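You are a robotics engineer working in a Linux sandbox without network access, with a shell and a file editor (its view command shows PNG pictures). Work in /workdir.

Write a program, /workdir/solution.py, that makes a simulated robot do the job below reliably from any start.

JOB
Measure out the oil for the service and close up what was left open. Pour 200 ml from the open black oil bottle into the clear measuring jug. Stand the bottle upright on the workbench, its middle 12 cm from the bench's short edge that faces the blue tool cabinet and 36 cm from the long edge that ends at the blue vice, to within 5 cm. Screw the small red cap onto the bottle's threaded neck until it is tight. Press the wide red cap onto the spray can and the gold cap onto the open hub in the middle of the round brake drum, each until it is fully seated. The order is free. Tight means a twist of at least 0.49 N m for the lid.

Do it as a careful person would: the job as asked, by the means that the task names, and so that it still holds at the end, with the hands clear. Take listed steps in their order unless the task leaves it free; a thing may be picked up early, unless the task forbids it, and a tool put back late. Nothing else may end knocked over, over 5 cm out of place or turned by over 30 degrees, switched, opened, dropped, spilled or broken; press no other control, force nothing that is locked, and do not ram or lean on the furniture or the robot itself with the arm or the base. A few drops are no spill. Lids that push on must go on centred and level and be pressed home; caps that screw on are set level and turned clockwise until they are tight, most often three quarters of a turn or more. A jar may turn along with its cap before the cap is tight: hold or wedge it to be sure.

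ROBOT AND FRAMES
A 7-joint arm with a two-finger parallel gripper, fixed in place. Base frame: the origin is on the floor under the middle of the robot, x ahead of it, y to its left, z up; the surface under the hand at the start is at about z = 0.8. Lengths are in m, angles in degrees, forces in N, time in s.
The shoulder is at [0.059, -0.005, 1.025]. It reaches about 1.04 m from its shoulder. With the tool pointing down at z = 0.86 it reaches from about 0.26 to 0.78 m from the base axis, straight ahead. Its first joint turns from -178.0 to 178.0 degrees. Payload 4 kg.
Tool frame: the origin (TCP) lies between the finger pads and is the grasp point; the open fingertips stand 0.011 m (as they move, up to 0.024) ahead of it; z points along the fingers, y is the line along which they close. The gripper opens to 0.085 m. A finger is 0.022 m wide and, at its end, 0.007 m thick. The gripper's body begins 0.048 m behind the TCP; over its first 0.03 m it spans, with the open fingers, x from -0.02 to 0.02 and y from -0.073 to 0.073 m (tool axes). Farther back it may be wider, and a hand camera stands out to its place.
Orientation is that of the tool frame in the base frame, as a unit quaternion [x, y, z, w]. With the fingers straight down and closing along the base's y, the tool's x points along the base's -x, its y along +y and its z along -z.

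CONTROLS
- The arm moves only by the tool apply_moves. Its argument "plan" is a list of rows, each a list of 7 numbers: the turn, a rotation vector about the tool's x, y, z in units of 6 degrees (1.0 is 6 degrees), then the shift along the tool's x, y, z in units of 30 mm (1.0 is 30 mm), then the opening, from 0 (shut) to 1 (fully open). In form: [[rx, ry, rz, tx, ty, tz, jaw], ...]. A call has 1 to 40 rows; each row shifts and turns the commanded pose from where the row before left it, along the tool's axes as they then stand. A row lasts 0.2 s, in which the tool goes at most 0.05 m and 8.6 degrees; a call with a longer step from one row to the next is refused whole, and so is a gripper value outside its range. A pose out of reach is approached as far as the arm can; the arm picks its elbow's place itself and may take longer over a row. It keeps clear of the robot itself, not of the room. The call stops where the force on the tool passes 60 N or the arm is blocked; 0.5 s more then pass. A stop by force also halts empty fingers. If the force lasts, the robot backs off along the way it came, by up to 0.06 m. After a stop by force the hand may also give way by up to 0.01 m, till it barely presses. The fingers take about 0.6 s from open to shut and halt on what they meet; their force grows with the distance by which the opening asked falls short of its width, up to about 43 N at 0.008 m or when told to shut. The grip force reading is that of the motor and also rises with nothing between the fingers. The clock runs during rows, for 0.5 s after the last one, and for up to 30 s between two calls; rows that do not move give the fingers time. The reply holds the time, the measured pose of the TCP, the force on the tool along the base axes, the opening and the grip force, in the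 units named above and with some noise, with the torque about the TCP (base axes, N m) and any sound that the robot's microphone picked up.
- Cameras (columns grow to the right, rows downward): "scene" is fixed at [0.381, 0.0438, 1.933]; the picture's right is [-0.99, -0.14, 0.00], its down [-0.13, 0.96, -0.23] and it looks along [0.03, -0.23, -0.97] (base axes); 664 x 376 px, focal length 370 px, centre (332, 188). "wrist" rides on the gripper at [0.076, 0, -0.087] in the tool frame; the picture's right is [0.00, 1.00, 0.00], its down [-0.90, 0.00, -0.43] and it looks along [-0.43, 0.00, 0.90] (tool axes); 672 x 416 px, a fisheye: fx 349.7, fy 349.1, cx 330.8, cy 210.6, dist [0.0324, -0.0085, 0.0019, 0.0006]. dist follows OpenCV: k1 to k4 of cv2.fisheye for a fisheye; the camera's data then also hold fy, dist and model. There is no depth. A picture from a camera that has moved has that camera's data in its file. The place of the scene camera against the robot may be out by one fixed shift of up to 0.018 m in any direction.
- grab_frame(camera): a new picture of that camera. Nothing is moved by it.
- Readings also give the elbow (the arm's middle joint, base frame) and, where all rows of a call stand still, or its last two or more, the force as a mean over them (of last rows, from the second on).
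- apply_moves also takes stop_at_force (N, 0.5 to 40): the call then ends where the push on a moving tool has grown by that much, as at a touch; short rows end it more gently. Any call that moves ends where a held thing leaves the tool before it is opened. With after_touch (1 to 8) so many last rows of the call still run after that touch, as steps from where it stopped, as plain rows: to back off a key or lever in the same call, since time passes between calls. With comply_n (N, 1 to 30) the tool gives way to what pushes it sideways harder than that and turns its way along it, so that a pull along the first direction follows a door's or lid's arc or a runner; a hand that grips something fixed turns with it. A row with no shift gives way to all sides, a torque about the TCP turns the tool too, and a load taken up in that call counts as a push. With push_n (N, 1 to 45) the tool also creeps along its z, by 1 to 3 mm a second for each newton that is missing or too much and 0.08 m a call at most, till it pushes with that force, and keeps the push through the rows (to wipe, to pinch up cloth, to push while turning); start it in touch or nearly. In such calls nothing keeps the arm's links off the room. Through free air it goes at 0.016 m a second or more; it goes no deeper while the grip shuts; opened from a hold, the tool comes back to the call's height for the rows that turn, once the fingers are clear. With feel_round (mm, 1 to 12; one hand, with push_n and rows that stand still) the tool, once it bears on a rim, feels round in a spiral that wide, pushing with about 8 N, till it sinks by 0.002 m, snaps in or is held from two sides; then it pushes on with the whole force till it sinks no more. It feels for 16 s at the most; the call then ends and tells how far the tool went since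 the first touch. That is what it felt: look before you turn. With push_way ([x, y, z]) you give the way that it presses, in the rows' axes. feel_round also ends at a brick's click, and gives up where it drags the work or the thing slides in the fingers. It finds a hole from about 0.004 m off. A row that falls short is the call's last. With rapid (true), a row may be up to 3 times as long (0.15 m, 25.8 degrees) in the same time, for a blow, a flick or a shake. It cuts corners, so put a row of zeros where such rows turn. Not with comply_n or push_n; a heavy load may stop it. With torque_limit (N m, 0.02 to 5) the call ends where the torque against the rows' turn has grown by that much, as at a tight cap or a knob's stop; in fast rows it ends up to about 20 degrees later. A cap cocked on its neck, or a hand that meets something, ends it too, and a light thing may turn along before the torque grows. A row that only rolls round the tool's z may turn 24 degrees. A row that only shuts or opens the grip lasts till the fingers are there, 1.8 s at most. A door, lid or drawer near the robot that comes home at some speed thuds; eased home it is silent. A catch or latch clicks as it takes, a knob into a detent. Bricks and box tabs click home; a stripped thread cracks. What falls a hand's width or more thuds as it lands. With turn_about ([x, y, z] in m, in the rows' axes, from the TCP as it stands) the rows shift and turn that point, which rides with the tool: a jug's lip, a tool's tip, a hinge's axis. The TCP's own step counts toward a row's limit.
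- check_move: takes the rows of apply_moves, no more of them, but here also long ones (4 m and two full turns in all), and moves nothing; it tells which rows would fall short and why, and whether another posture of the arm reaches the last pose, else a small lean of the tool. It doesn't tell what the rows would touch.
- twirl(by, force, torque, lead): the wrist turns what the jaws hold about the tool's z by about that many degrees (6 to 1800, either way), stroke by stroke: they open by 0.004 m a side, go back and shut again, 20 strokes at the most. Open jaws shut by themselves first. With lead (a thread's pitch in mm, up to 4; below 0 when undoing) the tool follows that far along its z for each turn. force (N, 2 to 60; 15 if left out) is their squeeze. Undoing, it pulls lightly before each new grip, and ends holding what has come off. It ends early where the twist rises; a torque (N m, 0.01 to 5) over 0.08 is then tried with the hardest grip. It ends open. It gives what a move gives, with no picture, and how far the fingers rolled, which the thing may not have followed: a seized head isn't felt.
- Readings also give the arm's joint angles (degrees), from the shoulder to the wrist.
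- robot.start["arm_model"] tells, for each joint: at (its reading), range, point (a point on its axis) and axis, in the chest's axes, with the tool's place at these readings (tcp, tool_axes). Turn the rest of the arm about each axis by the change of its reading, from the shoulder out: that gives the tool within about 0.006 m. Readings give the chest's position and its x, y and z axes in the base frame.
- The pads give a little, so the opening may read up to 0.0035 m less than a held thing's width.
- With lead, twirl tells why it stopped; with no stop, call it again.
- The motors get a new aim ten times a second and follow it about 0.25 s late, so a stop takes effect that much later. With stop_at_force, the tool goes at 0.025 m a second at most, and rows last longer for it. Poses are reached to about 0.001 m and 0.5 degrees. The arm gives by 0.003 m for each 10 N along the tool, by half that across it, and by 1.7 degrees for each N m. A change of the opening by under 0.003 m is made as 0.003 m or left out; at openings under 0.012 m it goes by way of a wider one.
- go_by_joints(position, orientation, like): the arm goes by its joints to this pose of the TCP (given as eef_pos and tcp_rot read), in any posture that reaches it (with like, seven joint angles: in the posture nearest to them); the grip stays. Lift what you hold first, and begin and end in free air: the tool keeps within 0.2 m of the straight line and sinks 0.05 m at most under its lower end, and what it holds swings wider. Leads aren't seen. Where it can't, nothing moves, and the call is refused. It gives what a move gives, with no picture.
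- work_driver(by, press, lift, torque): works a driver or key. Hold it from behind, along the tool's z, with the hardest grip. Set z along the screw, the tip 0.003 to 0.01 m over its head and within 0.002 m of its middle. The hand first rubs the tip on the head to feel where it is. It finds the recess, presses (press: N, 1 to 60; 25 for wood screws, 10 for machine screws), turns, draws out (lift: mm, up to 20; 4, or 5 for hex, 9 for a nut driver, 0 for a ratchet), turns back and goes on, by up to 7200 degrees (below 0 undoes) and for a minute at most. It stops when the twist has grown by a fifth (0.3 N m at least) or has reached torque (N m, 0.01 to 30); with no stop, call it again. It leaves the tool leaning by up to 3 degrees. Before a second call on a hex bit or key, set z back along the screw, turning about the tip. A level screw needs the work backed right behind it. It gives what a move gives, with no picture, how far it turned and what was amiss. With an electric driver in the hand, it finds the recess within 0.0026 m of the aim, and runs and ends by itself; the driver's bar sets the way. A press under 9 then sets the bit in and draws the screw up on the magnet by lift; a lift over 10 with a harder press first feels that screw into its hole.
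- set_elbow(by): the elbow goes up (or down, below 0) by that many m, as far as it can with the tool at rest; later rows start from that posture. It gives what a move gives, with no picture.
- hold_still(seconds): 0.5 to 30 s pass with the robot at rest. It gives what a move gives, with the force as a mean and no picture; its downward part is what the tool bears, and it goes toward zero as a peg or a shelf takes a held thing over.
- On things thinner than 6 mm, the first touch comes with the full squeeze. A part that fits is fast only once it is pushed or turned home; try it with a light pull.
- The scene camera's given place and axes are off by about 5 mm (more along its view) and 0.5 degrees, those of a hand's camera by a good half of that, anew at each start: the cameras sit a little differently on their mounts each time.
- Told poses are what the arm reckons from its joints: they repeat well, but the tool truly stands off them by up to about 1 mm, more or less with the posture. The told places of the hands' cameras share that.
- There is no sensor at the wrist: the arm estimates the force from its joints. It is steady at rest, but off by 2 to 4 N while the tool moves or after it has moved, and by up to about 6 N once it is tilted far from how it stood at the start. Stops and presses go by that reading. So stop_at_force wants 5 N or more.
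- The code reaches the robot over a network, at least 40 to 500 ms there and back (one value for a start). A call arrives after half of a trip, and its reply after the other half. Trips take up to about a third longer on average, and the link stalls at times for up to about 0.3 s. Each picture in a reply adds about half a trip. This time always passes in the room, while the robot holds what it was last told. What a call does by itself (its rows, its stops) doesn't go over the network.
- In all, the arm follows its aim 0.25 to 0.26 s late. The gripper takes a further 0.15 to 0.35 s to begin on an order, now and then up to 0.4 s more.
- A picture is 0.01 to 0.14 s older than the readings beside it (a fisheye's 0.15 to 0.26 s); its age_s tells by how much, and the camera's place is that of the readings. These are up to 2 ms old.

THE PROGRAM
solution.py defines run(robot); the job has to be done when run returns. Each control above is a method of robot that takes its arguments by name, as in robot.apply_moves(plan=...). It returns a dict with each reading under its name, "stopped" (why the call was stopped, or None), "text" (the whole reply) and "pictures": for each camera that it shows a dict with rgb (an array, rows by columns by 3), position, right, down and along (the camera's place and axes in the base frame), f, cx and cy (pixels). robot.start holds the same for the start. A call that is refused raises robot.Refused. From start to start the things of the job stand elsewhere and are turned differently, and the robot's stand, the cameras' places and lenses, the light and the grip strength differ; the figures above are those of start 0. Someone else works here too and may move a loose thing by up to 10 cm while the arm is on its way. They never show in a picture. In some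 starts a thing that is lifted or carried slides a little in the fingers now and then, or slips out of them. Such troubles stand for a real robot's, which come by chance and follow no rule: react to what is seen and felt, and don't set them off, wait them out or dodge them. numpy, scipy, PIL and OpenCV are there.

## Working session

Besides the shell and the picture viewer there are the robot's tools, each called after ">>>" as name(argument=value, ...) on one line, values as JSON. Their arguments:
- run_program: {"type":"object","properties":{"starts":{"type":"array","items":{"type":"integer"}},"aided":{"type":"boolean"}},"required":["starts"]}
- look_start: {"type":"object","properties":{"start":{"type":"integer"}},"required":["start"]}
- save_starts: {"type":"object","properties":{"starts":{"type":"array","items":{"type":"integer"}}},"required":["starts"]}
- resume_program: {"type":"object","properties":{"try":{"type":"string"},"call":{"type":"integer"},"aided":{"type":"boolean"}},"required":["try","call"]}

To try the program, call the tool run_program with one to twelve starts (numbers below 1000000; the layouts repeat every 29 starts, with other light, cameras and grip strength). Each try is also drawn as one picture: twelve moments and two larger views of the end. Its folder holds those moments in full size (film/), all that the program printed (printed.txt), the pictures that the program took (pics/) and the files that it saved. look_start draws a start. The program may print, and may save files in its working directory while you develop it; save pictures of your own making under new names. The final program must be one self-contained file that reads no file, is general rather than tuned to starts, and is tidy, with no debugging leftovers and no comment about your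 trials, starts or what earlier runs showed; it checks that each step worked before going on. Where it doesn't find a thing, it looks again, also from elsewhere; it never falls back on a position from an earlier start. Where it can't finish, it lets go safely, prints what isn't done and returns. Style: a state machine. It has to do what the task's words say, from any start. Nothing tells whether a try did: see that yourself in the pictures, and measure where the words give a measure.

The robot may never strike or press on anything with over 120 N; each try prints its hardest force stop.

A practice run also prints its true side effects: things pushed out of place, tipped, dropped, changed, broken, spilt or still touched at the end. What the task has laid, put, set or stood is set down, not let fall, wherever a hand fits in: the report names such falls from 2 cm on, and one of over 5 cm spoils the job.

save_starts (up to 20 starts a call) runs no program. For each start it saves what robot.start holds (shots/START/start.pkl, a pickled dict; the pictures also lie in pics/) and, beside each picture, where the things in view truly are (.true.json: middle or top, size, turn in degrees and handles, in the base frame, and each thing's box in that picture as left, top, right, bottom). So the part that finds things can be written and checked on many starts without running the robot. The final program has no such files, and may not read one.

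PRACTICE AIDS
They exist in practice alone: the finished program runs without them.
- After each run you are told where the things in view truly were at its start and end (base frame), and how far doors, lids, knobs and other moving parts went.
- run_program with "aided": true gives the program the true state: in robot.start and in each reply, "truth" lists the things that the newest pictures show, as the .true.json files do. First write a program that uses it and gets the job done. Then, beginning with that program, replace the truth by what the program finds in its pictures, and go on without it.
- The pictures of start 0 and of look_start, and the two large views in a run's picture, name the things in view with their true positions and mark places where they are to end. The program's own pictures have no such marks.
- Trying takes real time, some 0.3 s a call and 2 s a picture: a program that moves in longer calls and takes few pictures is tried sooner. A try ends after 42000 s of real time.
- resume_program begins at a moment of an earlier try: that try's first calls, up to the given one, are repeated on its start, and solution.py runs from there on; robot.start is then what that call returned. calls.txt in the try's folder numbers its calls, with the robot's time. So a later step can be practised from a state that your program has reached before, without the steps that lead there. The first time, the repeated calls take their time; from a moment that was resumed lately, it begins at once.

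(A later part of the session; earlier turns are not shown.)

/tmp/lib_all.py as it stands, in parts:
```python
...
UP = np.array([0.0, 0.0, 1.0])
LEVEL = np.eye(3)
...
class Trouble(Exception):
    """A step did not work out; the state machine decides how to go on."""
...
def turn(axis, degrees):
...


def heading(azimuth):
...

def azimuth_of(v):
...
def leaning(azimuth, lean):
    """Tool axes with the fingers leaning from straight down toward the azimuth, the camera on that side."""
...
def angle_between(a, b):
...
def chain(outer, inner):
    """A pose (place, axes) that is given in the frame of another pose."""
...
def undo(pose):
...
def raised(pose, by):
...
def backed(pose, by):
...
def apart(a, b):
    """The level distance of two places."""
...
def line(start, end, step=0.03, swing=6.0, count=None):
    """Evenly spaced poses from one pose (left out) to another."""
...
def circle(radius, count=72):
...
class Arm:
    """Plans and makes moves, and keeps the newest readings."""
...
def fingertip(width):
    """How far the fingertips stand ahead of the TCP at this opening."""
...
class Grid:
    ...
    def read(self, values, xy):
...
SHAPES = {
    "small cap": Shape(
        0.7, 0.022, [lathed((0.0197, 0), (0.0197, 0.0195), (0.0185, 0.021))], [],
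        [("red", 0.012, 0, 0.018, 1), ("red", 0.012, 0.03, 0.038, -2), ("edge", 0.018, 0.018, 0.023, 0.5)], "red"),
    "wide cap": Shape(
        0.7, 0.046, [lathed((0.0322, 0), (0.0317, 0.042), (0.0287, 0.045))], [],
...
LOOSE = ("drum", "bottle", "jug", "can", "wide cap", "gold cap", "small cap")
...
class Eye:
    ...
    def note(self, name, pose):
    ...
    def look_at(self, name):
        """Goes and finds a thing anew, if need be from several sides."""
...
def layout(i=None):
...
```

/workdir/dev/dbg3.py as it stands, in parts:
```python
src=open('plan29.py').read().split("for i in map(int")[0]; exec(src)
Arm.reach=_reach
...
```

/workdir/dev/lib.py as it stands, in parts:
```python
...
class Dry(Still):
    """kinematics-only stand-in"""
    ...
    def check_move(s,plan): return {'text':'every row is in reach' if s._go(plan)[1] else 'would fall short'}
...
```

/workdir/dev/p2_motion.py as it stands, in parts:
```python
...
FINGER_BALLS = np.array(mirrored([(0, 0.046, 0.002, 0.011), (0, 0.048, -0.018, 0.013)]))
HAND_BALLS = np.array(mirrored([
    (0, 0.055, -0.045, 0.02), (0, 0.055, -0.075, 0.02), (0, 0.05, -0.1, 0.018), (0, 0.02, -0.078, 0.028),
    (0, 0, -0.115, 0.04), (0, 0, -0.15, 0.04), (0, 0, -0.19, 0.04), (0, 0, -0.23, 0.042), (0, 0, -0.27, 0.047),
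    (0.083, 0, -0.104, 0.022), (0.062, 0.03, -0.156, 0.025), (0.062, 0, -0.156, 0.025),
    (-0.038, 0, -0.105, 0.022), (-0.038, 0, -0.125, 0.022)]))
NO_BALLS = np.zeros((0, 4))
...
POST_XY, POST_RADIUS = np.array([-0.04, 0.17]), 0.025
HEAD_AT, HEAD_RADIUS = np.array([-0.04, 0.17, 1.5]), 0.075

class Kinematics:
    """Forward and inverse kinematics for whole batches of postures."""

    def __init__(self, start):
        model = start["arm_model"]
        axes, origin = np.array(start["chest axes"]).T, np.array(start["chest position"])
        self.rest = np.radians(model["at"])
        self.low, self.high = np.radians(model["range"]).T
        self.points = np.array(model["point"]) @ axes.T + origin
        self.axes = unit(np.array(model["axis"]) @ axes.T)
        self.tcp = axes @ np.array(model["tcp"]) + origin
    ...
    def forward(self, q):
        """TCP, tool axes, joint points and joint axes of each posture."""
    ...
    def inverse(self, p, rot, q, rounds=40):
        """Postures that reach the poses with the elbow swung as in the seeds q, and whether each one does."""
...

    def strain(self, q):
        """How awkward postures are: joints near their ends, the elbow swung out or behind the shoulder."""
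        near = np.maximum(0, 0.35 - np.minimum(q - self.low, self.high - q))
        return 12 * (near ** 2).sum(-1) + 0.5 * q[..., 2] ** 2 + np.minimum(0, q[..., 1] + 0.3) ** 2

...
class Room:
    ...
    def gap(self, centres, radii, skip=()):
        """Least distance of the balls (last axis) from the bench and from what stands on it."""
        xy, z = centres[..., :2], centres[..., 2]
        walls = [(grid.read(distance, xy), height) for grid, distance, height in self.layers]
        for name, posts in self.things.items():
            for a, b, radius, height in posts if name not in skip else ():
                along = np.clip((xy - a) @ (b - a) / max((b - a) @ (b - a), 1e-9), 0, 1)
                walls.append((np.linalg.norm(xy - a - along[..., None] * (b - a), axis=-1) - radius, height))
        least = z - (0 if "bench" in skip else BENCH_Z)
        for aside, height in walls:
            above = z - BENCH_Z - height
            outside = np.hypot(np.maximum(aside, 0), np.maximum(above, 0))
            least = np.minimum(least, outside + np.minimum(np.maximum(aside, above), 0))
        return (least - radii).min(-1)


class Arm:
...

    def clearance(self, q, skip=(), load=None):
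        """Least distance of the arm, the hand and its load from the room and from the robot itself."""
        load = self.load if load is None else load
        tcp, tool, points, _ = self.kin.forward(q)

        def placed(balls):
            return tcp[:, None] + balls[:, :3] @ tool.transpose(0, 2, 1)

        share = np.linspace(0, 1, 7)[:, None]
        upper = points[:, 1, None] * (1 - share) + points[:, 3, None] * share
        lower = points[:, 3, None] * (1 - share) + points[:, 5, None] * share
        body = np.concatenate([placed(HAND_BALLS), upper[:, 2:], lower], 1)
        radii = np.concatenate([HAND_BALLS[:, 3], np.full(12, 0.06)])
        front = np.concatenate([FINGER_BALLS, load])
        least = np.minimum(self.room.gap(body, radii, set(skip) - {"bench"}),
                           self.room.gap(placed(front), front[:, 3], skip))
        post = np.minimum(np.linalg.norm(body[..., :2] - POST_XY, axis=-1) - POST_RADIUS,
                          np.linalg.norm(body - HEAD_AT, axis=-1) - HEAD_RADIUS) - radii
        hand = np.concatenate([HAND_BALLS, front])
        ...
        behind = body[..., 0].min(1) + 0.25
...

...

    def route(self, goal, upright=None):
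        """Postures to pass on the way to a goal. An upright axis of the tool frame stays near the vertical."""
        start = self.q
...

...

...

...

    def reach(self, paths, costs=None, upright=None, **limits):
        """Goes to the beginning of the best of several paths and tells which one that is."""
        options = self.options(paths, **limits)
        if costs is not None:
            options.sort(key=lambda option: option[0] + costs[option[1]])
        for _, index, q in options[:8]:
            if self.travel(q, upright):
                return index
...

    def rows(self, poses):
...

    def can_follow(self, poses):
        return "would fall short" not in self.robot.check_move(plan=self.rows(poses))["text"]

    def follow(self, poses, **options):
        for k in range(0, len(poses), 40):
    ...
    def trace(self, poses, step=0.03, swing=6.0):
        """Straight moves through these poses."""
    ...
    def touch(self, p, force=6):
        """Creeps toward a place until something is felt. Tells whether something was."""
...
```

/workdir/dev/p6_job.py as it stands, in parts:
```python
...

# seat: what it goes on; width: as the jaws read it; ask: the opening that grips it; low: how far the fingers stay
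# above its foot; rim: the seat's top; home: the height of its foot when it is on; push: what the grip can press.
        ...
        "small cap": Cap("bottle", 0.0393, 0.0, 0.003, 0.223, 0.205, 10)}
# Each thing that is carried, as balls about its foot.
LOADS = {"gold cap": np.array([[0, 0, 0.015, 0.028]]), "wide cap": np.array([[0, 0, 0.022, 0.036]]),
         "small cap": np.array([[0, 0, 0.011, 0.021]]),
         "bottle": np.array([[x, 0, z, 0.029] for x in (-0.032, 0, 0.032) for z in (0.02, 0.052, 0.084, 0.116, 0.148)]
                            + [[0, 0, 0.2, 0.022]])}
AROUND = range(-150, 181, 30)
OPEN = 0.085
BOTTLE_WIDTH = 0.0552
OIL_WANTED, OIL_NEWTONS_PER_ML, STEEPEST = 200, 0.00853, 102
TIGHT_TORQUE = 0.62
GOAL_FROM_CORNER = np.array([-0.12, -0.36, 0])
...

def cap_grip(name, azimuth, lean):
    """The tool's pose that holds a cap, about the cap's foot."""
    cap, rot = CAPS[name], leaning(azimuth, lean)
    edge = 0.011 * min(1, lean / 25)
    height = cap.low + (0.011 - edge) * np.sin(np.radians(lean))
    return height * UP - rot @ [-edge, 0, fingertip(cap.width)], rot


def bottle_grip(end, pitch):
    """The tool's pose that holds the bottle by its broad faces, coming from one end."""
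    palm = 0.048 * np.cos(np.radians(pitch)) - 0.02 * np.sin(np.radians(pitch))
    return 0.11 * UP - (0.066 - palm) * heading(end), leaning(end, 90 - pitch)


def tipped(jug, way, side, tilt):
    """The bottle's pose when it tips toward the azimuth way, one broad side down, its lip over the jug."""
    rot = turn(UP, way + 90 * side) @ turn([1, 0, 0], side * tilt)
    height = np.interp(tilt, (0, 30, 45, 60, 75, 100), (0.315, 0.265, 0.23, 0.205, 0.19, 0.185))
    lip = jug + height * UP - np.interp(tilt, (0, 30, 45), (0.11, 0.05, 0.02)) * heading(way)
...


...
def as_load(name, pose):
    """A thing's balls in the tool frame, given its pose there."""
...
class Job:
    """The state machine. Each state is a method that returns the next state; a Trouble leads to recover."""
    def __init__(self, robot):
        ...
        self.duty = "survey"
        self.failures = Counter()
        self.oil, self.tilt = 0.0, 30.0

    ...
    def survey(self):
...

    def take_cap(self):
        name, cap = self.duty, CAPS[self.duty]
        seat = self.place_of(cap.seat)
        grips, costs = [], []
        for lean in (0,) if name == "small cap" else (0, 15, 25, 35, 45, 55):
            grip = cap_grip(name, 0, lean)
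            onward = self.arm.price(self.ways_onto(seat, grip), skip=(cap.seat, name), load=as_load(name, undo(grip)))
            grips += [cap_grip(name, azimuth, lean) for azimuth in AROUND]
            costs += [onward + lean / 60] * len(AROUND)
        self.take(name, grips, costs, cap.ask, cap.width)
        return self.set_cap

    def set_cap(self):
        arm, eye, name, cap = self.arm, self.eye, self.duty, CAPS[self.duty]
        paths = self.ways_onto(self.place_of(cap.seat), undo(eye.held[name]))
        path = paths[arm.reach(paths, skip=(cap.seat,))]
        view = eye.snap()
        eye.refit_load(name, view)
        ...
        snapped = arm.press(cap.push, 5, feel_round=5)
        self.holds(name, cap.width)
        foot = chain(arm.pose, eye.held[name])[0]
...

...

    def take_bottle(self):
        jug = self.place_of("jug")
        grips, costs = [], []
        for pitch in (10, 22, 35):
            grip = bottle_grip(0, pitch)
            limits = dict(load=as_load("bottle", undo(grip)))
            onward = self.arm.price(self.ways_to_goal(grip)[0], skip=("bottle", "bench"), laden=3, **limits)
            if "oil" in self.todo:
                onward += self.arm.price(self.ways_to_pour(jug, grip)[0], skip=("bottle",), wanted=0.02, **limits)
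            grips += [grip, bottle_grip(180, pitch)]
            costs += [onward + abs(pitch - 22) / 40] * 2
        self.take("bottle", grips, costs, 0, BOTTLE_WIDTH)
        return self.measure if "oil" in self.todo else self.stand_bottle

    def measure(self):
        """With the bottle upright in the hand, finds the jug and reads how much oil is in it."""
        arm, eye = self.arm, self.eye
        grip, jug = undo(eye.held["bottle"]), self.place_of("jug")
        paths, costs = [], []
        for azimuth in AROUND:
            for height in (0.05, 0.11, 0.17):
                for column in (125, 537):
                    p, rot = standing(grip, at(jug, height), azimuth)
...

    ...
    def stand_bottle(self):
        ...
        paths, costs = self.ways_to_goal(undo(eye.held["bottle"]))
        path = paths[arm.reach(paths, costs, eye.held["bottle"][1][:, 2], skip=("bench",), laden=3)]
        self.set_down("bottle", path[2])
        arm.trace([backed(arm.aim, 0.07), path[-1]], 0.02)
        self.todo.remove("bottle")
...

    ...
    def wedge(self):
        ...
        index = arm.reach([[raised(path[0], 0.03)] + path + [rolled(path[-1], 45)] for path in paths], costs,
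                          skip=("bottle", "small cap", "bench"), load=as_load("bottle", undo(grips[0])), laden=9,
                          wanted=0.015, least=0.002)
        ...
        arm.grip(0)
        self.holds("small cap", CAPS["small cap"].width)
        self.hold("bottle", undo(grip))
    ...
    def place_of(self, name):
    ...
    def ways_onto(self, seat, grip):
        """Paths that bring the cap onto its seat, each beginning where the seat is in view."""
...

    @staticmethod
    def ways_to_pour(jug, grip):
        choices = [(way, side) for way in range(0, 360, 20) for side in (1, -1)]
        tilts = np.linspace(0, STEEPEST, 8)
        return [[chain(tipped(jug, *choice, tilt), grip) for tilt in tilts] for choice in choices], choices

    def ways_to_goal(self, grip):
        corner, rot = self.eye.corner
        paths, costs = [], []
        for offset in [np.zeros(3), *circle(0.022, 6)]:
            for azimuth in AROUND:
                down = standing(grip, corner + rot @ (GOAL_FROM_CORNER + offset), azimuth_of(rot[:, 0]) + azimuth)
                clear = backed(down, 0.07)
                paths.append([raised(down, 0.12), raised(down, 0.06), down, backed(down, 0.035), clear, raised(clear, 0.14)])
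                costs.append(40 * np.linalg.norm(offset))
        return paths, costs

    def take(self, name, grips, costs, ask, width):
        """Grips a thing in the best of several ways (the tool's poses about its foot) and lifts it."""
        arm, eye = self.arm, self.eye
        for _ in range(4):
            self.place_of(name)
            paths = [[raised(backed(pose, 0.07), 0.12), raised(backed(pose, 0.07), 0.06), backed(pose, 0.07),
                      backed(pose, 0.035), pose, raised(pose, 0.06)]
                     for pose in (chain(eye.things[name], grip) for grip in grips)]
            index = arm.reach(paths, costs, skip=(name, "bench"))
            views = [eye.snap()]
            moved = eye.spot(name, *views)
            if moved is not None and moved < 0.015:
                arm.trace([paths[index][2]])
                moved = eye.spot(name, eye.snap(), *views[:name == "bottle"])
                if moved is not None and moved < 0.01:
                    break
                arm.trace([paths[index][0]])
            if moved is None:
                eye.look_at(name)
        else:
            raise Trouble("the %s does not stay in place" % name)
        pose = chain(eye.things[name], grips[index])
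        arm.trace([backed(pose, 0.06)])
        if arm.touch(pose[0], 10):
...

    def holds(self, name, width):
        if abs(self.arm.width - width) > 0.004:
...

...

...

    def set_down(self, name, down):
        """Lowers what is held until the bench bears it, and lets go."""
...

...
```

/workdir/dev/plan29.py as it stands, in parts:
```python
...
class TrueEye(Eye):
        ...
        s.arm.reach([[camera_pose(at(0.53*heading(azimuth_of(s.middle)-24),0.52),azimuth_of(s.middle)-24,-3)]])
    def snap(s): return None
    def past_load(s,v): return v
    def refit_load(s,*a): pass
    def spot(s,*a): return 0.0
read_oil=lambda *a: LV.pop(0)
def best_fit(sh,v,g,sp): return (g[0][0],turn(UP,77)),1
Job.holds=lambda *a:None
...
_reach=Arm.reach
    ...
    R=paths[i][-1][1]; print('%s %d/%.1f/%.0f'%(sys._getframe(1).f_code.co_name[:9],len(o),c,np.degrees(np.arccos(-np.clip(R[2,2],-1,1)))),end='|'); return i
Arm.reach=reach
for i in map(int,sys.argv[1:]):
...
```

```bash
cd /workdir/dev && python3 - <<'E'
s=open('p2_motion.py').read()
a=s.index("    def clearance(self, q"); b=s.index("    def route(self, goal")
s=s[:a]+'''    def hand_gap(self, tcp, tool, skip, load):
        """Least distance of the hand and its load from the room. Only fingers and load may skip the bench."""
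        parts = (HAND_BALLS, set(skip) - {"bench"}), (FINGER_BALLS, skip), (load, skip)
        return np.min([self.room.gap(placed(balls, tcp, tool), balls[..., 3], free) for balls, free in parts], 0)

    def arm_gap(self, q, skip, load):
        """Least distance of the arm from the room, and of arm, hand and load from the robot itself."""
        tcp, tool, points, _ = self.kin.forward(q)
        share = np.linspace(0, 1, 7)[:, None]
        upper = points[:, 1, None] * (1 - share) + points[:, 3, None] * share
        lower = points[:, 3, None] * (1 - share) + points[:, 5, None] * share
        links = np.concatenate([upper[:, 2:], lower], 1)
        trunk = np.concatenate([upper[:, :5], points[:, 1, None] - np.outer([0.08, 0.16, 0.24], UP)], 1)
        gaps = [self.room.gap(links, 0.06, set(skip) - {"bench"}), post_gap(links, 0.06)]
        for balls in (HAND_BALLS, FINGER_BALLS, load):
            centres = placed(balls, tcp, tool)
            own = np.linalg.norm(centres[:, :, None] - trunk[:, None], axis=-1).min(2) - balls[..., 3] - 0.065
            gaps += [own.min(1, initial=1), post_gap(centres, balls[..., 3])]
        return np.min(gaps, 0)

    def clearance(self, q):
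        return np.minimum(self.hand_gap(*self.kin.forward(q)[:2], (), self.load), self.arm_gap(q, (), self.load))

    def postures(self, places, axes):
        """All postures found for each pose: their joint angles and the index of their pose."""
        seeds = np.array([self.kin.seeds(p) for p in places])
        index = np.repeat(np.arange(len(places)), seeds.shape[1])
        q, reached = self.kin.inverse(places[index], axes[index], seeds.reshape(-1, 7))
        fresh = np.zeros(len(q), bool)
        fresh[np.unique(np.column_stack([index, np.round(q * 2)]), axis=0, return_index=True)[1]] = True
        return q[reached & fresh], index[reached & fresh]

    def options(self, paths, costs=0.0, skip=(), load=None, laden=range(99), here=False, wanted=0.03, least=0.008):
        """Ways to follow equally long paths of poses, best first: (cost, index of the path, first posture).

        The load is in the hand at the poses that laden names. With here, all begin in the arm's present posture.
        """
        places, axes = (np.array([[pose[part] for pose in path] for path in paths]) for part in (0, 1))
        loads = [(self.load if load is None else load) if k in laden else NO_BALLS for k in range(len(paths[0]))]
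        gap = np.min([self.hand_gap(places[:, k], axes[:, k], skip, balls) for k, balls in enumerate(loads)], 0)
        index = np.flatnonzero((gap > least) & self.kin.in_reach(places, axes).all(1))
        q = np.tile(self.q, (len(index), 1))
        if len(index) and not here:
            q, among = self.postures(places[index, 0], axes[index, 0])
            index = index[among]
        first, strain, gap = q, np.zeros(len(q)), gap[index]
        for k, balls in enumerate(loads):
            if not len(q):
                return []
            after, reached = self.kin.inverse(places[index, k], axes[index, k], q, 10)
            gap = np.minimum(gap, self.arm_gap(after, skip, balls))
            strain = np.maximum(strain, self.kin.strain(after))
            good = reached & (gap > least) & (np.abs(after - q).max(1) < 1.0)
            q, index, first, strain, gap = after[good], index[good], first[good], strain[good], gap[good]
        cost = strain + 2 * (np.maximum(0, wanted - gap) / wanted) ** 2 + 0.08 * np.abs(first - self.q).sum(1)
        cost += np.broadcast_to(costs, len(paths))[index]
        return [(cost[i], index[i], first[i]) for i in np.argsort(cost) if cost[i] < np.inf]

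    def price(self, paths, costs=0.0, **limits):
        """The cost of the best way to follow one of these paths."""
        return min((option[0] for option in self.options(paths, costs, **limits)), default=np.inf)

'''+s[b:]
s=s.replace('''    def reach(self, paths, costs=None, upright=None, **limits):
        """Goes to the beginning of the best of several paths and tells which one that is."""
        options = self.options(paths, **limits)
        if costs is not None:
            options.sort(key=lambda option: option[0] + costs[option[1]])
        for _, index, q in options[:8]:
''','''    def reach(self, paths, costs=0.0, upright=None, **limits):
        """Goes to the beginning of the best of several paths and tells which one that is."""
        for _, index, q in self.options(paths, costs, **limits)[:10]:
''')
s=s.replace('''

class Kinematics:''','''

def placed(balls, tcp, tool):
    """The centres of the tool frame's balls at each of a batch of poses."""
    return tcp[:, None] + balls[:, :3] @ tool.transpose(0, 2, 1)


def post_gap(centres, radii):
    """Least distance of the balls from the post, its head, and the unseen room behind the robot."""
    post = np.linalg.norm(centres[..., :2] - POST_XY, axis=-1) - POST_RADIUS
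    head = np.linalg.norm(centres - HEAD_AT, axis=-1) - HEAD_RADIUS
    return np.minimum(np.minimum(post, head) - radii, centres[..., 0] + 0.25).min(-1, initial=1)


class Kinematics:''')
s=s.replace('''    def strain(self, q):''','''    def in_reach(self, p, rot):
        """Whether the wrist's middle lies within the arm's length of the shoulder at these poses."""
        shoulder, elbow, wrist = self.points[[1, 3, 5]]
        length = np.linalg.norm(elbow - shoulder) + np.linalg.norm(wrist - elbow)
        return np.linalg.norm(p + rot @ ((wrist - self.tcp) @ self.tool) - shoulder, axis=-1) < length + 0.01

    def strain(self, q):''')
s=s.replace("        return (least - radii).min(-1)\n","        return (least - radii).min(-1, initial=1)\n")
s=s.replace('''    def can_follow(self, poses):
        return "would fall short" not in self.robot.check_move(plan=self.rows(poses))["text"]

''','')
open('p2_motion.py','w').write(s)

s=open('p6_job.py').read()
s=s.replace('''def cap_grip(name, azimuth, lean):
    """The tool's pose that holds a cap, about the cap's foot."""
    cap, rot = CAPS[name], leaning(azimuth, lean)
    edge = 0.011 * min(1, lean / 25)
    height = cap.low + (0.011 - edge) * np.sin(np.radians(lean))
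    return height * UP - rot @ [-edge, 0, fingertip(cap.width)], rot
''','''def top_grip(name, azimuth, lean):
    """The tool's pose that holds a round thing from above, about the thing's foot."""
    hold, rot = HOLDS[name], leaning(azimuth, lean)
    edge = 0.011 * min(1, lean / 25)
    height = hold.low + (0.011 - edge) * np.sin(np.radians(lean))
    return height * UP - rot @ [-edge, 0, fingertip(hold.width)], rot
''').replace("cap_grip","top_grip").replace("bottle_grip","side_grip")
a=s.index("# seat: what it goes on"); b=s.index("# Each thing that is carried")
s=s[:a]+'''# How a thing is held from above: its width as the jaws read it, the opening asked, the fingers' height over its foot.
Hold = namedtuple("Hold", "width ask low")
HOLDS = {"gold cap": Hold(0.0496, 0, 0.012), "wide cap": Hold(0.0612, 0.056, 0.012), "small cap": Hold(0.0393, 0, 0.003),
         "can": Hold(0.064, 0.06, 0.108), "bottle": Hold(0.033, 0, 0.199)}
# What a cap goes on, the height of that seat's top and of the cap's foot when it is on, and the push that sets it.
Cap = namedtuple("Cap", "seat rim home push")
CAPS = {"gold cap": Cap("drum", 0.068, 0.060, 24), "wide cap": Cap("can", 0.161, 0.130, 14),
        "small cap": Cap("bottle", 0.223, 0.205, 10)}
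'''+s[b:]
s=s.replace('''         "small cap": np.array([[0, 0, 0.011, 0.021]]),
''','''         "small cap": np.array([[0, 0, 0.011, 0.021]]),
         "can": np.array([[0, 0, z, 0.033] for z in (0.02, 0.055, 0.09, 0.128)]),
''')
s=s.replace("AROUND = range(-150, 181, 30)\n","AROUND = range(-165, 181, 15)\n")
a=s.index("    def take_cap(self):"); b=s.index("    def set_cap(self):")
s=s[:a]+'''    def take_cap(self):
        name, cap = self.duty, CAPS[self.duty]
        seat = self.place_of(cap.seat)
        self.eye.look_at(name)
        grips, costs = [], []
        for lean in (0,) if name == "small cap" else (0, 15, 25, 35, 45, 55):
            grip = top_grip(name, 0, lean)
            onward = self.arm.price(self.ways_onto(seat, grip), skip=(cap.seat, name), load=as_load(name, undo(grip)))
            grips += [top_grip(name, azimuth, lean) for azimuth in AROUND]
            costs += [onward + lean / 60] * len(AROUND)
        if self.price_of_taking(name, self.eye.things[name], grips, costs) == np.inf and "can" not in self.shifted:
            self.shift_can(name, grips, costs)
            return self.take_cap
        self.take(name, grips, costs, HOLDS[name])
        return self.set_cap

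'''+s[b:]
a=s.index("    def take_bottle(self):"); b=s.index("    def measure(self):")
s=s[:a]+'''    def take_bottle(self):
        jug = self.place_of("jug")
        bottle = self.eye.look_at("bottle")
        grips, costs = [], []
        for pitch in (10, 22, 35):
            grip = side_grip(0, pitch)
            load = as_load("bottle", undo(grip))
            onward = self.arm.price(*self.ways_to_goal(grip), skip=("bottle", "bench"), load=load, laden=range(3))
            if "oil" in self.todo:
                onward += self.arm.price(self.ways_to_pour(jug, grip)[0], skip=("bottle",), load=load, wanted=0.02)
            grips += [grip, side_grip(180, pitch)]
            costs += [onward + abs(pitch - 22) / 40] * 2
        if self.price_of_taking("bottle", bottle, grips, costs) == np.inf and self.shifted["bottle"] < 2:
            goal = self.eye.corner[0] + self.eye.corner[1] @ GOAL_FROM_CORNER
            poses = [(bottle[0] + share * (goal - bottle[0]), bottle[1] @ turn(UP, yaw))
                     for share in (0.4, 1) for yaw in range(-90, 91, 30)]
            self.shift("bottle", poses, [self.price_of_taking("bottle", pose, grips, costs) for pose in poses])
            return self.take_bottle
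        self.take("bottle", grips, costs, SIDE_HOLD, 0.03)
        return self.measure if "oil" in self.todo else self.stand_bottle

'''+s[b:]
a=s.index("    def take(self, name"); b=s.index("    def holds(self")
s=s[:a]+'''    @staticmethod
    def ways_to_take(name, pose, grips, back):
        """Paths down to each grip on a thing and up again, beginning where the fingers are well above it."""
        paths = []
        for grip in grips:
            tool, lift = chain(pose, grip), SHAPES[name].height - grip[0][2] + 0.06
            before = backed(tool, back)
            paths.append([raised(before, lift), raised(before, lift / 2), before, tool, raised(tool, 0.05)])
        return paths

    def price_of_taking(self, name, pose, grips, costs):
        return self.arm.price(self.ways_to_take(name, pose, grips, 0.02 * (name == "bottle")), costs, skip=(name, "bench"))

    def take(self, name, grips, costs, hold, back=0.0, lift=0.05):
        """Grips a thing in the best of several ways (the tool's poses about its foot) and lifts it."""
        arm, eye = self.arm, self.eye
        for _ in range(4):
            index = arm.reach(self.ways_to_take(name, eye.things[name], grips, back), costs, skip=(name, "bench"))
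            moved = eye.spot(name, eye.snap())
            if moved is None:
                eye.look_at(name)
            elif moved < 0.008:
                break
        else:
            raise Trouble("the %s does not stay in place" % name)
        over, _, before, tool, _ = self.ways_to_take(name, eye.things[name], [grips[index]], back)[0]
        arm.trace([over])
        if arm.touch(before[0], 10) or (back and arm.touch(tool[0], 10)):
            raise Trouble("the hand met something on its way to the %s" % name)
        arm.grip(hold.ask)
        self.holds(name, hold.width)
        p, rot = chain(undo(arm.pose), eye.things[name])
        self.hold(name, (p - (p + rot @ (grips[index][0][2] * UP))[1] * LEVEL[1], rot))
        arm.trace([raised(arm.aim, lift)], 0.015)
        self.holds(name, hold.width)

    def shift_can(self, name, grips, costs):
        """Sets the spray can a little aside, where it stands too close to a cap for the hand."""
        can = self.eye.look_at("can")
        poses, prices = [(can[0] + offset, LEVEL) for offset in circle(0.04, 12)], []
        for pose in poses:
            self.eye.note("can", pose)
            prices.append(self.price_of_taking(name, self.eye.things[name], grips, costs))
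        self.eye.note("can", can)
        self.shift("can", poses, prices)

    def shift(self, name, poses, costs):
        """Takes a thing from above, carries it low over the bench and stands it at the best of several poses."""
        arm, start = self.arm, self.eye.things[name]
        self.shifted[name] += 1
        if min(costs) == np.inf:
            raise Trouble("there is no better place for the %s" % name)
        leans = (25, 35, 50) if name == "can" else (0, 20, 35)
        grips = [top_grip(name, azimuth, lean) for lean in leans for azimuth in AROUND]
        self.take(name, grips, np.repeat(leans, len(AROUND)) / 100, HOLDS[name], lift=0.018)
        grip, paths, prices = undo(self.eye.held[name]), [], []
        for pose, cost in zip(poses, costs):
            for lift in (0.018, 0.05, 0.1, 0.18):
                way = [raised(step, lift) for step in (start, *line(start, pose, count=6))] + [pose, raised(pose, 0.07)]
                paths.append([chain(step, grip) for step in way])
                prices.append(cost + 15 * lift + 3 * apart(start[0], pose[0]) + angle_between(start[1], pose[1]) / 300)
        options = arm.options(paths, prices, ("bench",), here=True, wanted=0.02, least=0.004)
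        if not options:
            raise Trouble("no way found to set the %s aside" % name)
        *way, down, clear = paths[options[0][1]]
        arm.trace(way, 0.015, 5)
        self.set_down(name, down)
        arm.trace([clear], 0.02)

'''+s[b:]
s=s.replace("BOTTLE_WIDTH = 0.0552\n","").replace('''# What a cap goes on''','''SIDE_HOLD = Hold(0.0552, 0, 0.11)
# What a cap goes on''')
s=s.replace("return 0.11 * UP - (0.066","return SIDE_HOLD.low * UP - (0.066").replace('SIDE_HOLD, 0.03)','SIDE_HOLD, 0.02)')
s=s.replace("self.holds(name, cap.width)","self.holds(name, HOLDS[name].width)").replace('CAPS["small cap"].width','HOLDS["small cap"].width')
s=s.replace("        self.failures = Counter()\n","        self.failures, self.shifted = Counter(), Counter()\n")
s=s.replace('skip=("bench",), laden=3)','skip=("bench",), laden=range(3))').replace("laden=9,","laden=range(1, 9),")
s=s.replace("(0.315, 0.265, 0.23, 0.205, 0.19, 0.185)","(0.315, 0.277, 0.243, 0.215, 0.195, 0.185)")
s=s.replace('''                clear = backed(down, 0.07)
                paths.append([raised(down, 0.12), raised(down, 0.06), down, backed(down, 0.035), clear, raised(clear, 0.14)])
''','''                clear = backed(down, 0.02)
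                paths.append([raised(down, 0.12), raised(down, 0.06), down, clear, raised(clear, 0.08), raised(clear, 0.17)])
''').replace("arm.trace([backed(arm.aim, 0.07), path[-1]], 0.02)","arm.trace([backed(arm.aim, 0.02), path[-1]], 0.02)")
s=s.replace('''            for azimuth in AROUND:
                down =''','''            for azimuth in AROUND[::2]:
                down =''')
open('p6_job.py','w').write(s)

s=open('plan29.py').read()
s=s.replace("    def snap(s): return None\n","    def snap(s): return None\n")
s=s.replace("def best_fit(sh,v,g,sp): return (g[0][0],turn(UP,77)),1","def best_fit(sh,v,g,sp): return (g[0][0],j.eye.things['bottle'][1]@turn(UP,37)),1")
a=s.index("def reach(s"); b=s.index("Arm.reach=reach")
s=s[:a]+'''def reach(s,paths,costs=0.0,upright=None,**k):
    nm=sys._getframe(1).f_code.co_name
    if nm in('face','survey'): return _reach(s,paths,costs,upright,**k)
    o=s.options(paths,**k); t=time.time(); i=_reach(s,paths,costs,upright,**k); c=min(x[0] for x in o if x[1]==i)
    if nm=='take' and sys._getframe(2).f_code.co_name=='shift': nm='SHIFT'
    R=paths[i][-1][1]; print('%s %d/%.1f/%.0f'%(nm[:5],len(o),c,np.degrees(np.arccos(-np.clip(R[2,2],-1,1)))),end='|'); return i
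'''+s[b:]
open('plan29.py','w').write(s)
E
export OMP_NUM_THREADS=1; (python3 plan29.py $(seq 0 2 28) > /tmp/a0 2>&1 & python3 plan29.py $(seq 1 2 28) > /tmp/a1 2>&1; wait); cat /tmp/a0 /tmp/a1 | grep -v "Not done"
```

```text
0 take 876/0.2/15|set_c 25/0.2/15|take 313/0.3/15|set_c 61/0.1/15|SHIFT 417/0.2/0|take 29/0.4/55|measu 321/0.1/55|pour 28/1.5/97|measu 321/0.3/55|stand 194/0.2/55|take 72/0.5/0|set_c 21/0.5/0|wedge 45/0.2/0| 22s
2 take 876/0.1/25|set_c 40/0.1/25|take 269/0.2/15|set_c 21/0.1/15|take 15/1.5/55|measu 343/0.2/55|pour 60/0.8/97|measu 343/0.2/55|stand 230/0.2/55|take 69/0.5/0|set_c 17/0.6/0|wedge 65/0.2/0| 15s
4 take 925/0.2/0|set_c 119/0.2/0|take 560/0.2/15|set_c 27/0.1/15|take 4/0.9/55|measu 228/0.4/55|pour 29/0.9/97|measu 228/0.5/55|stand 180/0.3/55|take 69/0.3/0|set_c 12/0.3/0|wedge 53/0.2/0| 16s
6 take 919/0.1/25|set_c 33/0.2/25|take 447/0.3/0|set_c 147/0.1/0|take 16/1.3/55|measu 211/0.2/55|pour 25/0.9/97|measu 211/0.3/55|stand 182/0.2/55|take 78/0.3/0|set_c 14/0.3/0|wedge 55/0.2/0| 15s
8 take 917/0.1/15|set_c 45/0.2/15|take 183/0.1/45|set_c 14/0.3/45|take 12/1.3/55|measu 236/0.3/55|pour 30/0.6/97|measu 236/0.2/55|stand 178/0.5/55|take 66/0.5/0|set_c 24/0.7/0|wedge 59/0.4/0| 10s
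10 take 730/0.1/25|set_c 37/0.1/25|take 153/0.2/25|set_c 52/0.2/25|SHIFT 401/0.4/0|take 19/0.5/55|measu 373/0.1/55|pour 16/1.2/97|measu 373/0.3/55|stand 234/0.2/55|take 65/0.5/0|set_c 18/0.5/0|wedge 52/0.3/0| 17s
12 take 851/0.1/25|set_c 19/0.2/25|take 6/1.4/25|set_c 13/0.2/25|take 23/0.4/55|measu 352/0.1/55|pour 30/0.7/97|measu 352/0.2/55|stand 194/0.1/55|take 79/0.3/0|set_c 20/0.3/0|wedge 71/0.1/0| 10s
14 take 868/0.1/25|set_c 22/0.2/25|take 329/0.1/25|set_c 19/0.1/25|SHIFT 433/0.3/0|take 24/0.3/55|measu 365/0.1/55|pour 39/1.0/97|measu 365/0.2/55|stand 215/0.3/55|take 72/0.5/0|set_c 14/0.5/0|wedge 54/0.2/0| 17s
16 take 918/0.1/15|set_c 32/0.2/15|take 83/0.3/35|set_c 34/0.1/35|take 30/0.3/55|measu 205/0.2/55|pour 26/0.8/97|measu 205/0.2/55|stand 178/0.3/55|take 66/0.3/0|set_c 24/0.5/0|wedge 59/0.4/0| 11s
18 take 759/0.2/15|set_c 44/0.1/15|take 254/0.3/15|set_c 21/0.1/15|take 24/1.3/55|measu 292/0.2/55|pour 30/0.6/97|measu 292/0.1/55|stand 175/0.2/55|take 79/0.5/0|set_c 12/0.5/0|wedge 46/0.4/0| 13s
20 take 918/0.1/15|set_c 61/0.1/15|take 172/0.1/35|set_c 14/0.1/35|SHIFT 26/0.1/35|take 13/0.4/55|measu 263/0.2/55|pour 26/0.7/97|measu 263/0.2/55|stand 178/0.2/55|take 66/0.5/0|set_c 24/0.7/0|wedge 59/0.4/0| 13s
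22 take 930/0.1/15|set_c 33/0.1/15|take 294/0.1/25|set_c 20/0.1/25|take 24/0.4/55|measu 311/0.1/55|pour 38/0.6/97|measu 311/0.2/55|stand 220/0.3/55|take 70/0.3/0|set_c 18/0.3/0|wedge 69/0.2/0| 12s
24 take 526/0.2/0|set_c 121/0.1/0|take 280/0.1/35|set_c 16/0.1/35|take 6/0.7/55|measu 319/0.2/55|pour 32/0.7/97|measu 319/0.3/55|stand 219/0.2/55|take 70/0.1/0|set_c 18/0.4/0|wedge 42/1.5/0| 15s
26 take 824/0.1/25|set_c 34/0.1/25|take 252/0.1/35|set_c 38/0.1/35|take 4/1.8/55|measu 188/0.5/55|pour 19/0.8/97|measu 188/0.3/55|stand 123/0.1/55|take 78/0.2/0|set_c 9/0.2/0|wedge 46/0.2/0| 20s
28 take 930/0.1/15|set_c 22/0.2/15|take 219/0.1/35|set_c 34/0.1/35|take 20/0.4/55|measu 307/0.1/55|pour 40/0.7/97|measu 307/0.2/55|stand 221/0.2/55|take 70/0.3/0|set_c 18/0.3/0|wedge 69/0.2/0| 10s
1 take 606/0.2/15|set_c 59/0.1/15|take 161/0.2/25|set_c 48/0.2/25|take_bottle: there is no better place for the bottle
 6s
3 take 879/0.2/15|set_c 37/0.1/15|take 155/0.2/25|set_c 19/0.1/25|take 1/1.9/55|measu 360/0.4/55|pour 42/0.6/97|measu 360/0.2/55|stand 235/0.3/55|take 69/0.5/0|set_c 17/0.6/0|wedge 65/0.2/0| 12s
5 take 926/0.2/15|set_c 60/0.2/15|take 207/0.3/0|set_c 146/0.1/0|take 4/1.8/55|measu 228/0.5/55|pour 15/1.0/97|measu 228/0.6/55|stand 179/0.3/55|take 69/0.3/0|set_c 12/0.3/0|wedge 34/1.4/0| 16s
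7 take 887/0.1/15|set_c 32/0.1/15|take 331/0.1/25|set_c 18/0.1/25|SHIFT 375/0.2/0|take 26/0.5/55|measu 322/0.1/55|pour 40/0.7/97|measu 322/0.2/55|stand 186/0.3/55|take 79/0.2/0|set_c 13/0.3/0|wedge 66/0.1/0| 16s
9 take 797/0.1/25|set_c 18/0.1/25|SHIFT 213/0.1/25|take 86/0.2/25|set_c 62/0.1/25|take 23/0.4/55|measu 362/0.1/55|pour 40/0.6/97|measu 362/0.2/55|stand 204/0.1/55|take 78/0.2/0|set_c 19/0.3/0|wedge 63/0.2/0| 13s
11 take 821/0.1/25|set_c 9/0.2/25|take 14/1.2/45|set_c 65/0.1/45|SHIFT 291/0.2/20|take 14/0.2/55|measu 168/0.1/55|pour 11/0.8/97|measu 168/0.2/55|stand 123/0.1/55|take 78/0.5/0|set_c 9/0.5/0|wedge 46/0.2/0| 15s
13 take 652/0.1/35|set_c 21/0.1/35|take 84/0.3/35|set_c 20/0.1/35|take 23/0.4/55|measu 364/0.1/55|pour 37/0.7/97|measu 364/0.2/55|stand 245/0.2/55|take 79/0.2/0|set_c 20/0.3/0|wedge 63/0.2/0| 10s
15 take 733/0.1/35|set_c 25/0.1/35|SHIFT 131/0.2/25|take 17/0.7/45|set_c 60/0.1/45|take 16/0.1/55|measu 334/0.1/55|pour 15/0.6/97|measu 334/0.1/55|stand 224/0.1/55|take 78/0.3/0|set_c 20/0.3/0|wedge 76/0.2/0| 11s
17 take 877/0.2/15|set_c 25/0.2/15|take 138/0.2/25|set_c 37/0.1/25|take 16/0.4/55|measu 331/0.2/55|pour 8/0.7/97|measu 331/0.2/55|stand 261/0.6/55|take 67/0.3/0|set_c 22/0.4/0|wedge 60/0.2/0| 11s
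19 take 887/0.1/15|set_c 20/0.2/15|take 317/0.2/15|set_c 43/0.1/15|take 16/1.3/55|measu 290/0.2/55|pour 10/0.6/97|measu 290/0.1/55|stand 142/0.2/55|take 79/0.5/0|set_c 13/0.5/0|wedge 55/0.1/0| 13s
21 take 872/0.1/25|set_c 37/0.1/25|SHIFT 207/0.1/25|take 58/0.6/15|set_c 69/0.1/15|take 16/0.5/55|measu 354/0.1/55|pour 52/0.8/97|measu 354/0.2/55|stand 236/0.3/55|take 69/0.5/0|set_c 17/0.6/0|wedge 65/0.2/0| 13s
23 take 828/0.1/15|set_c 33/0.1/15|take 177/0.2/25|set_c 55/0.1/25|take 5/0.7/55|measu 172/0.4/55|pour 25/1.1/97|measu 172/0.5/55|stand 159/0.8/55|take 70/0.5/0|set_c 22/0.6/0|wedge 74/0.2/0| 11s
25 take 766/0.1/25|set_c 10/0.2/25|take 70/0.1/35|set_c 15/0.1/35|SHIFT 115/0.2/20|take 13/0.3/55|measu 383/0.1/55|pour 48/0.6/97|measu 383/0.1/55|stand 231/0.1/55|take 76/0.3/0|set_c 24/0.4/0|wedge 74/0.2/0| 12s
27 take 826/0.1/25|set_c 18/0.1/25|take 167/0.1/35|set_c 12/0.1/35|take 21/0.4/55|measu 401/0.1/55|pour 23/0.8/97|measu 401/0.3/55|stand 230/0.1/55|take 79/0.5/0|set_c 18/0.6/0|wedge 69/0.2/0| 11s
```

```bash
cd /workdir/dev && python3 - <<'E'
s=open('p6_job.py').read()
a=s.index("    palm = 0.048"); b=s.index("\n\n\ndef tipped")
s=s[:a]+"    return SIDE_HOLD.low * UP - 0.026 * heading(end), leaning(end, 90 - pitch)"+s[b:]
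s=s.replace("Hold(0.0552, 0, 0.11)","Hold(0.0552, 0, 0.125)")
open('p6_job.py','w').write(s)
E
cat > dbg3.py <<'E'
src=open('plan29.py').read().split("for i in map(int")[0]; exec(src)
Arm.reach=_reach
for i in (1,8,17,20):
    rb=Dry(i,Kinematics); j=Job(rb); j.eye=TrueEye(rb,j.arm,j.room); j.eye.T=layout(i); j.eye.survey(LOOSE); a=j.arm
    jug=j.place_of('jug'); print(i,np.linalg.norm(jug[:2]),azimuth_of(jug))
    for pitch in (10,22,35):
        g=side_grip(0,pitch); paths,ch=j.ways_to_pour(jug,g); load=as_load('bottle',undo(g))
        o=a.options(paths,skip=('bottle',),load=load,least=-1,wanted=0.02); seen={}
        for c,k,q in o:
            if k not in seen:
                gs=[a.hand_gap(p[None],R[None],('bottle',),load)[0] for p,R in paths[k]]; seen[k]=1
                if len(seen)<4: print('  ',pitch,ch[k],round(c,2),np.round(gs,3),np.degrees(q).round())
E
python3 dbg3.py
```

```text
1 0.8712645851145866 -35.41184826991531
   10 (200, 1) 1.46 [0.037 0.047 0.034 0.007 0.01  0.025 0.034 0.034] [-13.  65.   0.  47. -87. -56.  70.]
   10 (280, 1) 5.08 [-0.005  0.005  0.011 -0.001 -0.009 -0.005 -0.005 -0.01 ] [ -56.   48.   -0.   88. -101.   66.  136.]
   10 (260, 1) 5.4 [-0.001  0.009  0.014  0.002 -0.008 -0.011  0.     0.001] [-44.  43.  -1. 100.  44. -50. -25.]
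   22 (200, 1) 2.6 [0.037 0.047 0.034 0.008 0.    0.012 0.024 0.031] [ -14.   63.   -0.   39. -108.  -54.   90.]
   22 (280, 1) 4.95 [-0.005  0.005  0.011 -0.001 -0.    -0.01  -0.004 -0.001] [-54.  43.  -0.  84. -86.  56. 120.]
   22 (60, -1) 5.65 [ 0.037  0.047  0.034  0.008 -0.001 -0.011 -0.012 -0.011] [-75.  51. -38.  78.  49.  -7. -15.]
   35 (80, -1) 2.57 [ 0.029  0.039  0.034  0.008  0.002  0.004  0.006 -0.   ] [-68.  65. -40.  33.  -6.  49.  54.]
   35 (40, -1) 2.86 [ 0.015  0.018  0.02   0.008  0.002  0.011  0.003 -0.002] [-47.  37.  -3.  82.  45.   8. -47.]
   35 (200, 1) 3.24 [ 0.037  0.047  0.034  0.008 -0.001 -0.003  0.005  0.012] [-11.  68.  40.  20.   6.  60. -56.]
8 0.8108816189802306 62.613333733892176
   10 (40, 1) 1.08 [0.037 0.047 0.035 0.008 0.01  0.025 0.034 0.036] [ 42.  52.  -0.  77. -83.  82. 129.]
   10 (140, -1) 1.09 [0.021 0.03  0.031 0.008 0.01  0.024 0.032 0.036] [ 63.  39.   0. 109. -17. -49.   9.]
   10 (20, 1) 1.14 [0.029 0.039 0.035 0.008 0.01  0.024 0.032 0.036] [ 50.  43.  -0. 100.  72. -64. -36.]
   22 (140, -1) 1.13 [0.021 0.03  0.031 0.008 0.009 0.02  0.03  0.036] [ 63.  34.   1. 103. -25. -26.  17.]
   22 (20, 1) 1.17 [0.029 0.039 0.034 0.008 0.009 0.02  0.03  0.036] [ 50.  38.  -2.  95. -93.  51. 128.]
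   22 (100, -1) 1.18 [0.038 0.047 0.034 0.008 0.009 0.02  0.03  0.031] [  87.   43.    0.   83.   79.   67. -121.]
   35 (20, 1) 1.97 [0.029 0.039 0.034 0.008 0.002 0.011 0.02  0.026] [ 55.  34.  -0.  87. -70.  45. 102.]
   35 (120, -1) 1.98 [0.037 0.047 0.034 0.008 0.002 0.011 0.02  0.025] [  74.   33.    1.   91.   74.   36. -100.]
   35 (140, -1) 2.0 [0.021 0.03  0.031 0.008 0.002 0.011 0.02  0.026] [ 62.  32.   1.  92.  78.   9. -85.]
17 0.8803779034185025 -39.018595137313056
   10 (240, 1) 1.08 [0.037 0.047 0.035 0.008 0.01  0.025 0.034 0.036] [-35.  44.  -0.  97.   8. -41.  -5.]
   10 (260, 1) 1.12 [0.038 0.047 0.035 0.008 0.01  0.021 0.015 0.013] [-50.  44.  -1.  97.  53. -52. -30.]
   10 (220, 1) 1.12 [0.02  0.029 0.03  0.008 0.01  0.024 0.031 0.036] [-23.  50.   1.  83. -43. -40.  30.]
   22 (240, 1) 1.17 [0.037 0.047 0.034 0.008 0.009 0.02  0.025 0.021] [-33.  39.   3.  91.  18. -19. -17.]
   22 (220, 1) 1.36 [0.02  0.029 0.03  0.008 0.009 0.02  0.03  0.036] [ -5.  50.  38.  77. -64.  -6.  31.]
   22 (200, 1) 2.74 [-0.001  0.01   0.014  0.003  0.009  0.015  0.03   0.036] [ -19.   61.    0.   44. -106.  -49.   89.]
   35 (220, 1) 2.03 [0.02  0.029 0.03  0.008 0.002 0.011 0.02  0.026] [-25.  46.   2.  64.  47.  25. -60.]
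   35 (200, 1) 2.78 [-0.001  0.01   0.014  0.003  0.002  0.011  0.02   0.026] [-13.  66.  40.  27.   5.  53. -53.]
   35 (240, 1) 3.96 [ 0.037  0.047  0.034  0.008  0.002  0.011  0.005 -0.006] [-33.  38.   3.  80. -36.   9.  37.]
20 0.7548099098448562 51.77882249844083
   10 (140, -1) 1.04 [0.019 0.013 0.017 0.008 0.01  0.024 0.032 0.036] [ 41.  36.  -0. 117.  11. -54.  -5.]
   10 (20, 1) 1.11 [0.029 0.039 0.035 0.008 0.01  0.024 0.032 0.036] [ 30.  42.  -1. 102. -92.  75. 143.]
   10 (120, -1) 1.19 [0.016 0.008 0.011 0.008 0.01  0.025 0.034 0.036] [ 60.  35.   0. 121. -34. -60.  13.]
   22 (140, -1) 1.1 [0.019 0.013 0.017 0.008 0.009 0.02  0.03  0.036] [ 41.  30.  -1. 111.  15. -30. -10.]
   22 (20, 1) 1.14 [0.029 0.039 0.034 0.008 0.009 0.02  0.03  0.036] [ 33.  36.  -0.  99. -82.  66. 130.]
   22 (120, -1) 1.18 [0.016 0.008 0.011 0.008 0.009 0.02  0.03  0.036] [ 59.  28.   1. 116. -46. -38.  27.]
   35 (140, -1) 1.97 [0.019 0.013 0.017 0.008 0.002 0.011 0.02  0.026] [ 29.  29. -20. 100. -43.  -3.  53.]
   35 (0, 1) 2.0 [0.025 0.035 0.034 0.008 0.002 0.011 0.02  0.026] [ 47.  25.  -1. 104. -84.  33. 110.]
   35 (120, -1) 2.04 [0.016 0.008 0.011 0.008 0.002 0.011 0.02  0.025] [  56.   24.    0.  106.   95.   21. -111.]
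```

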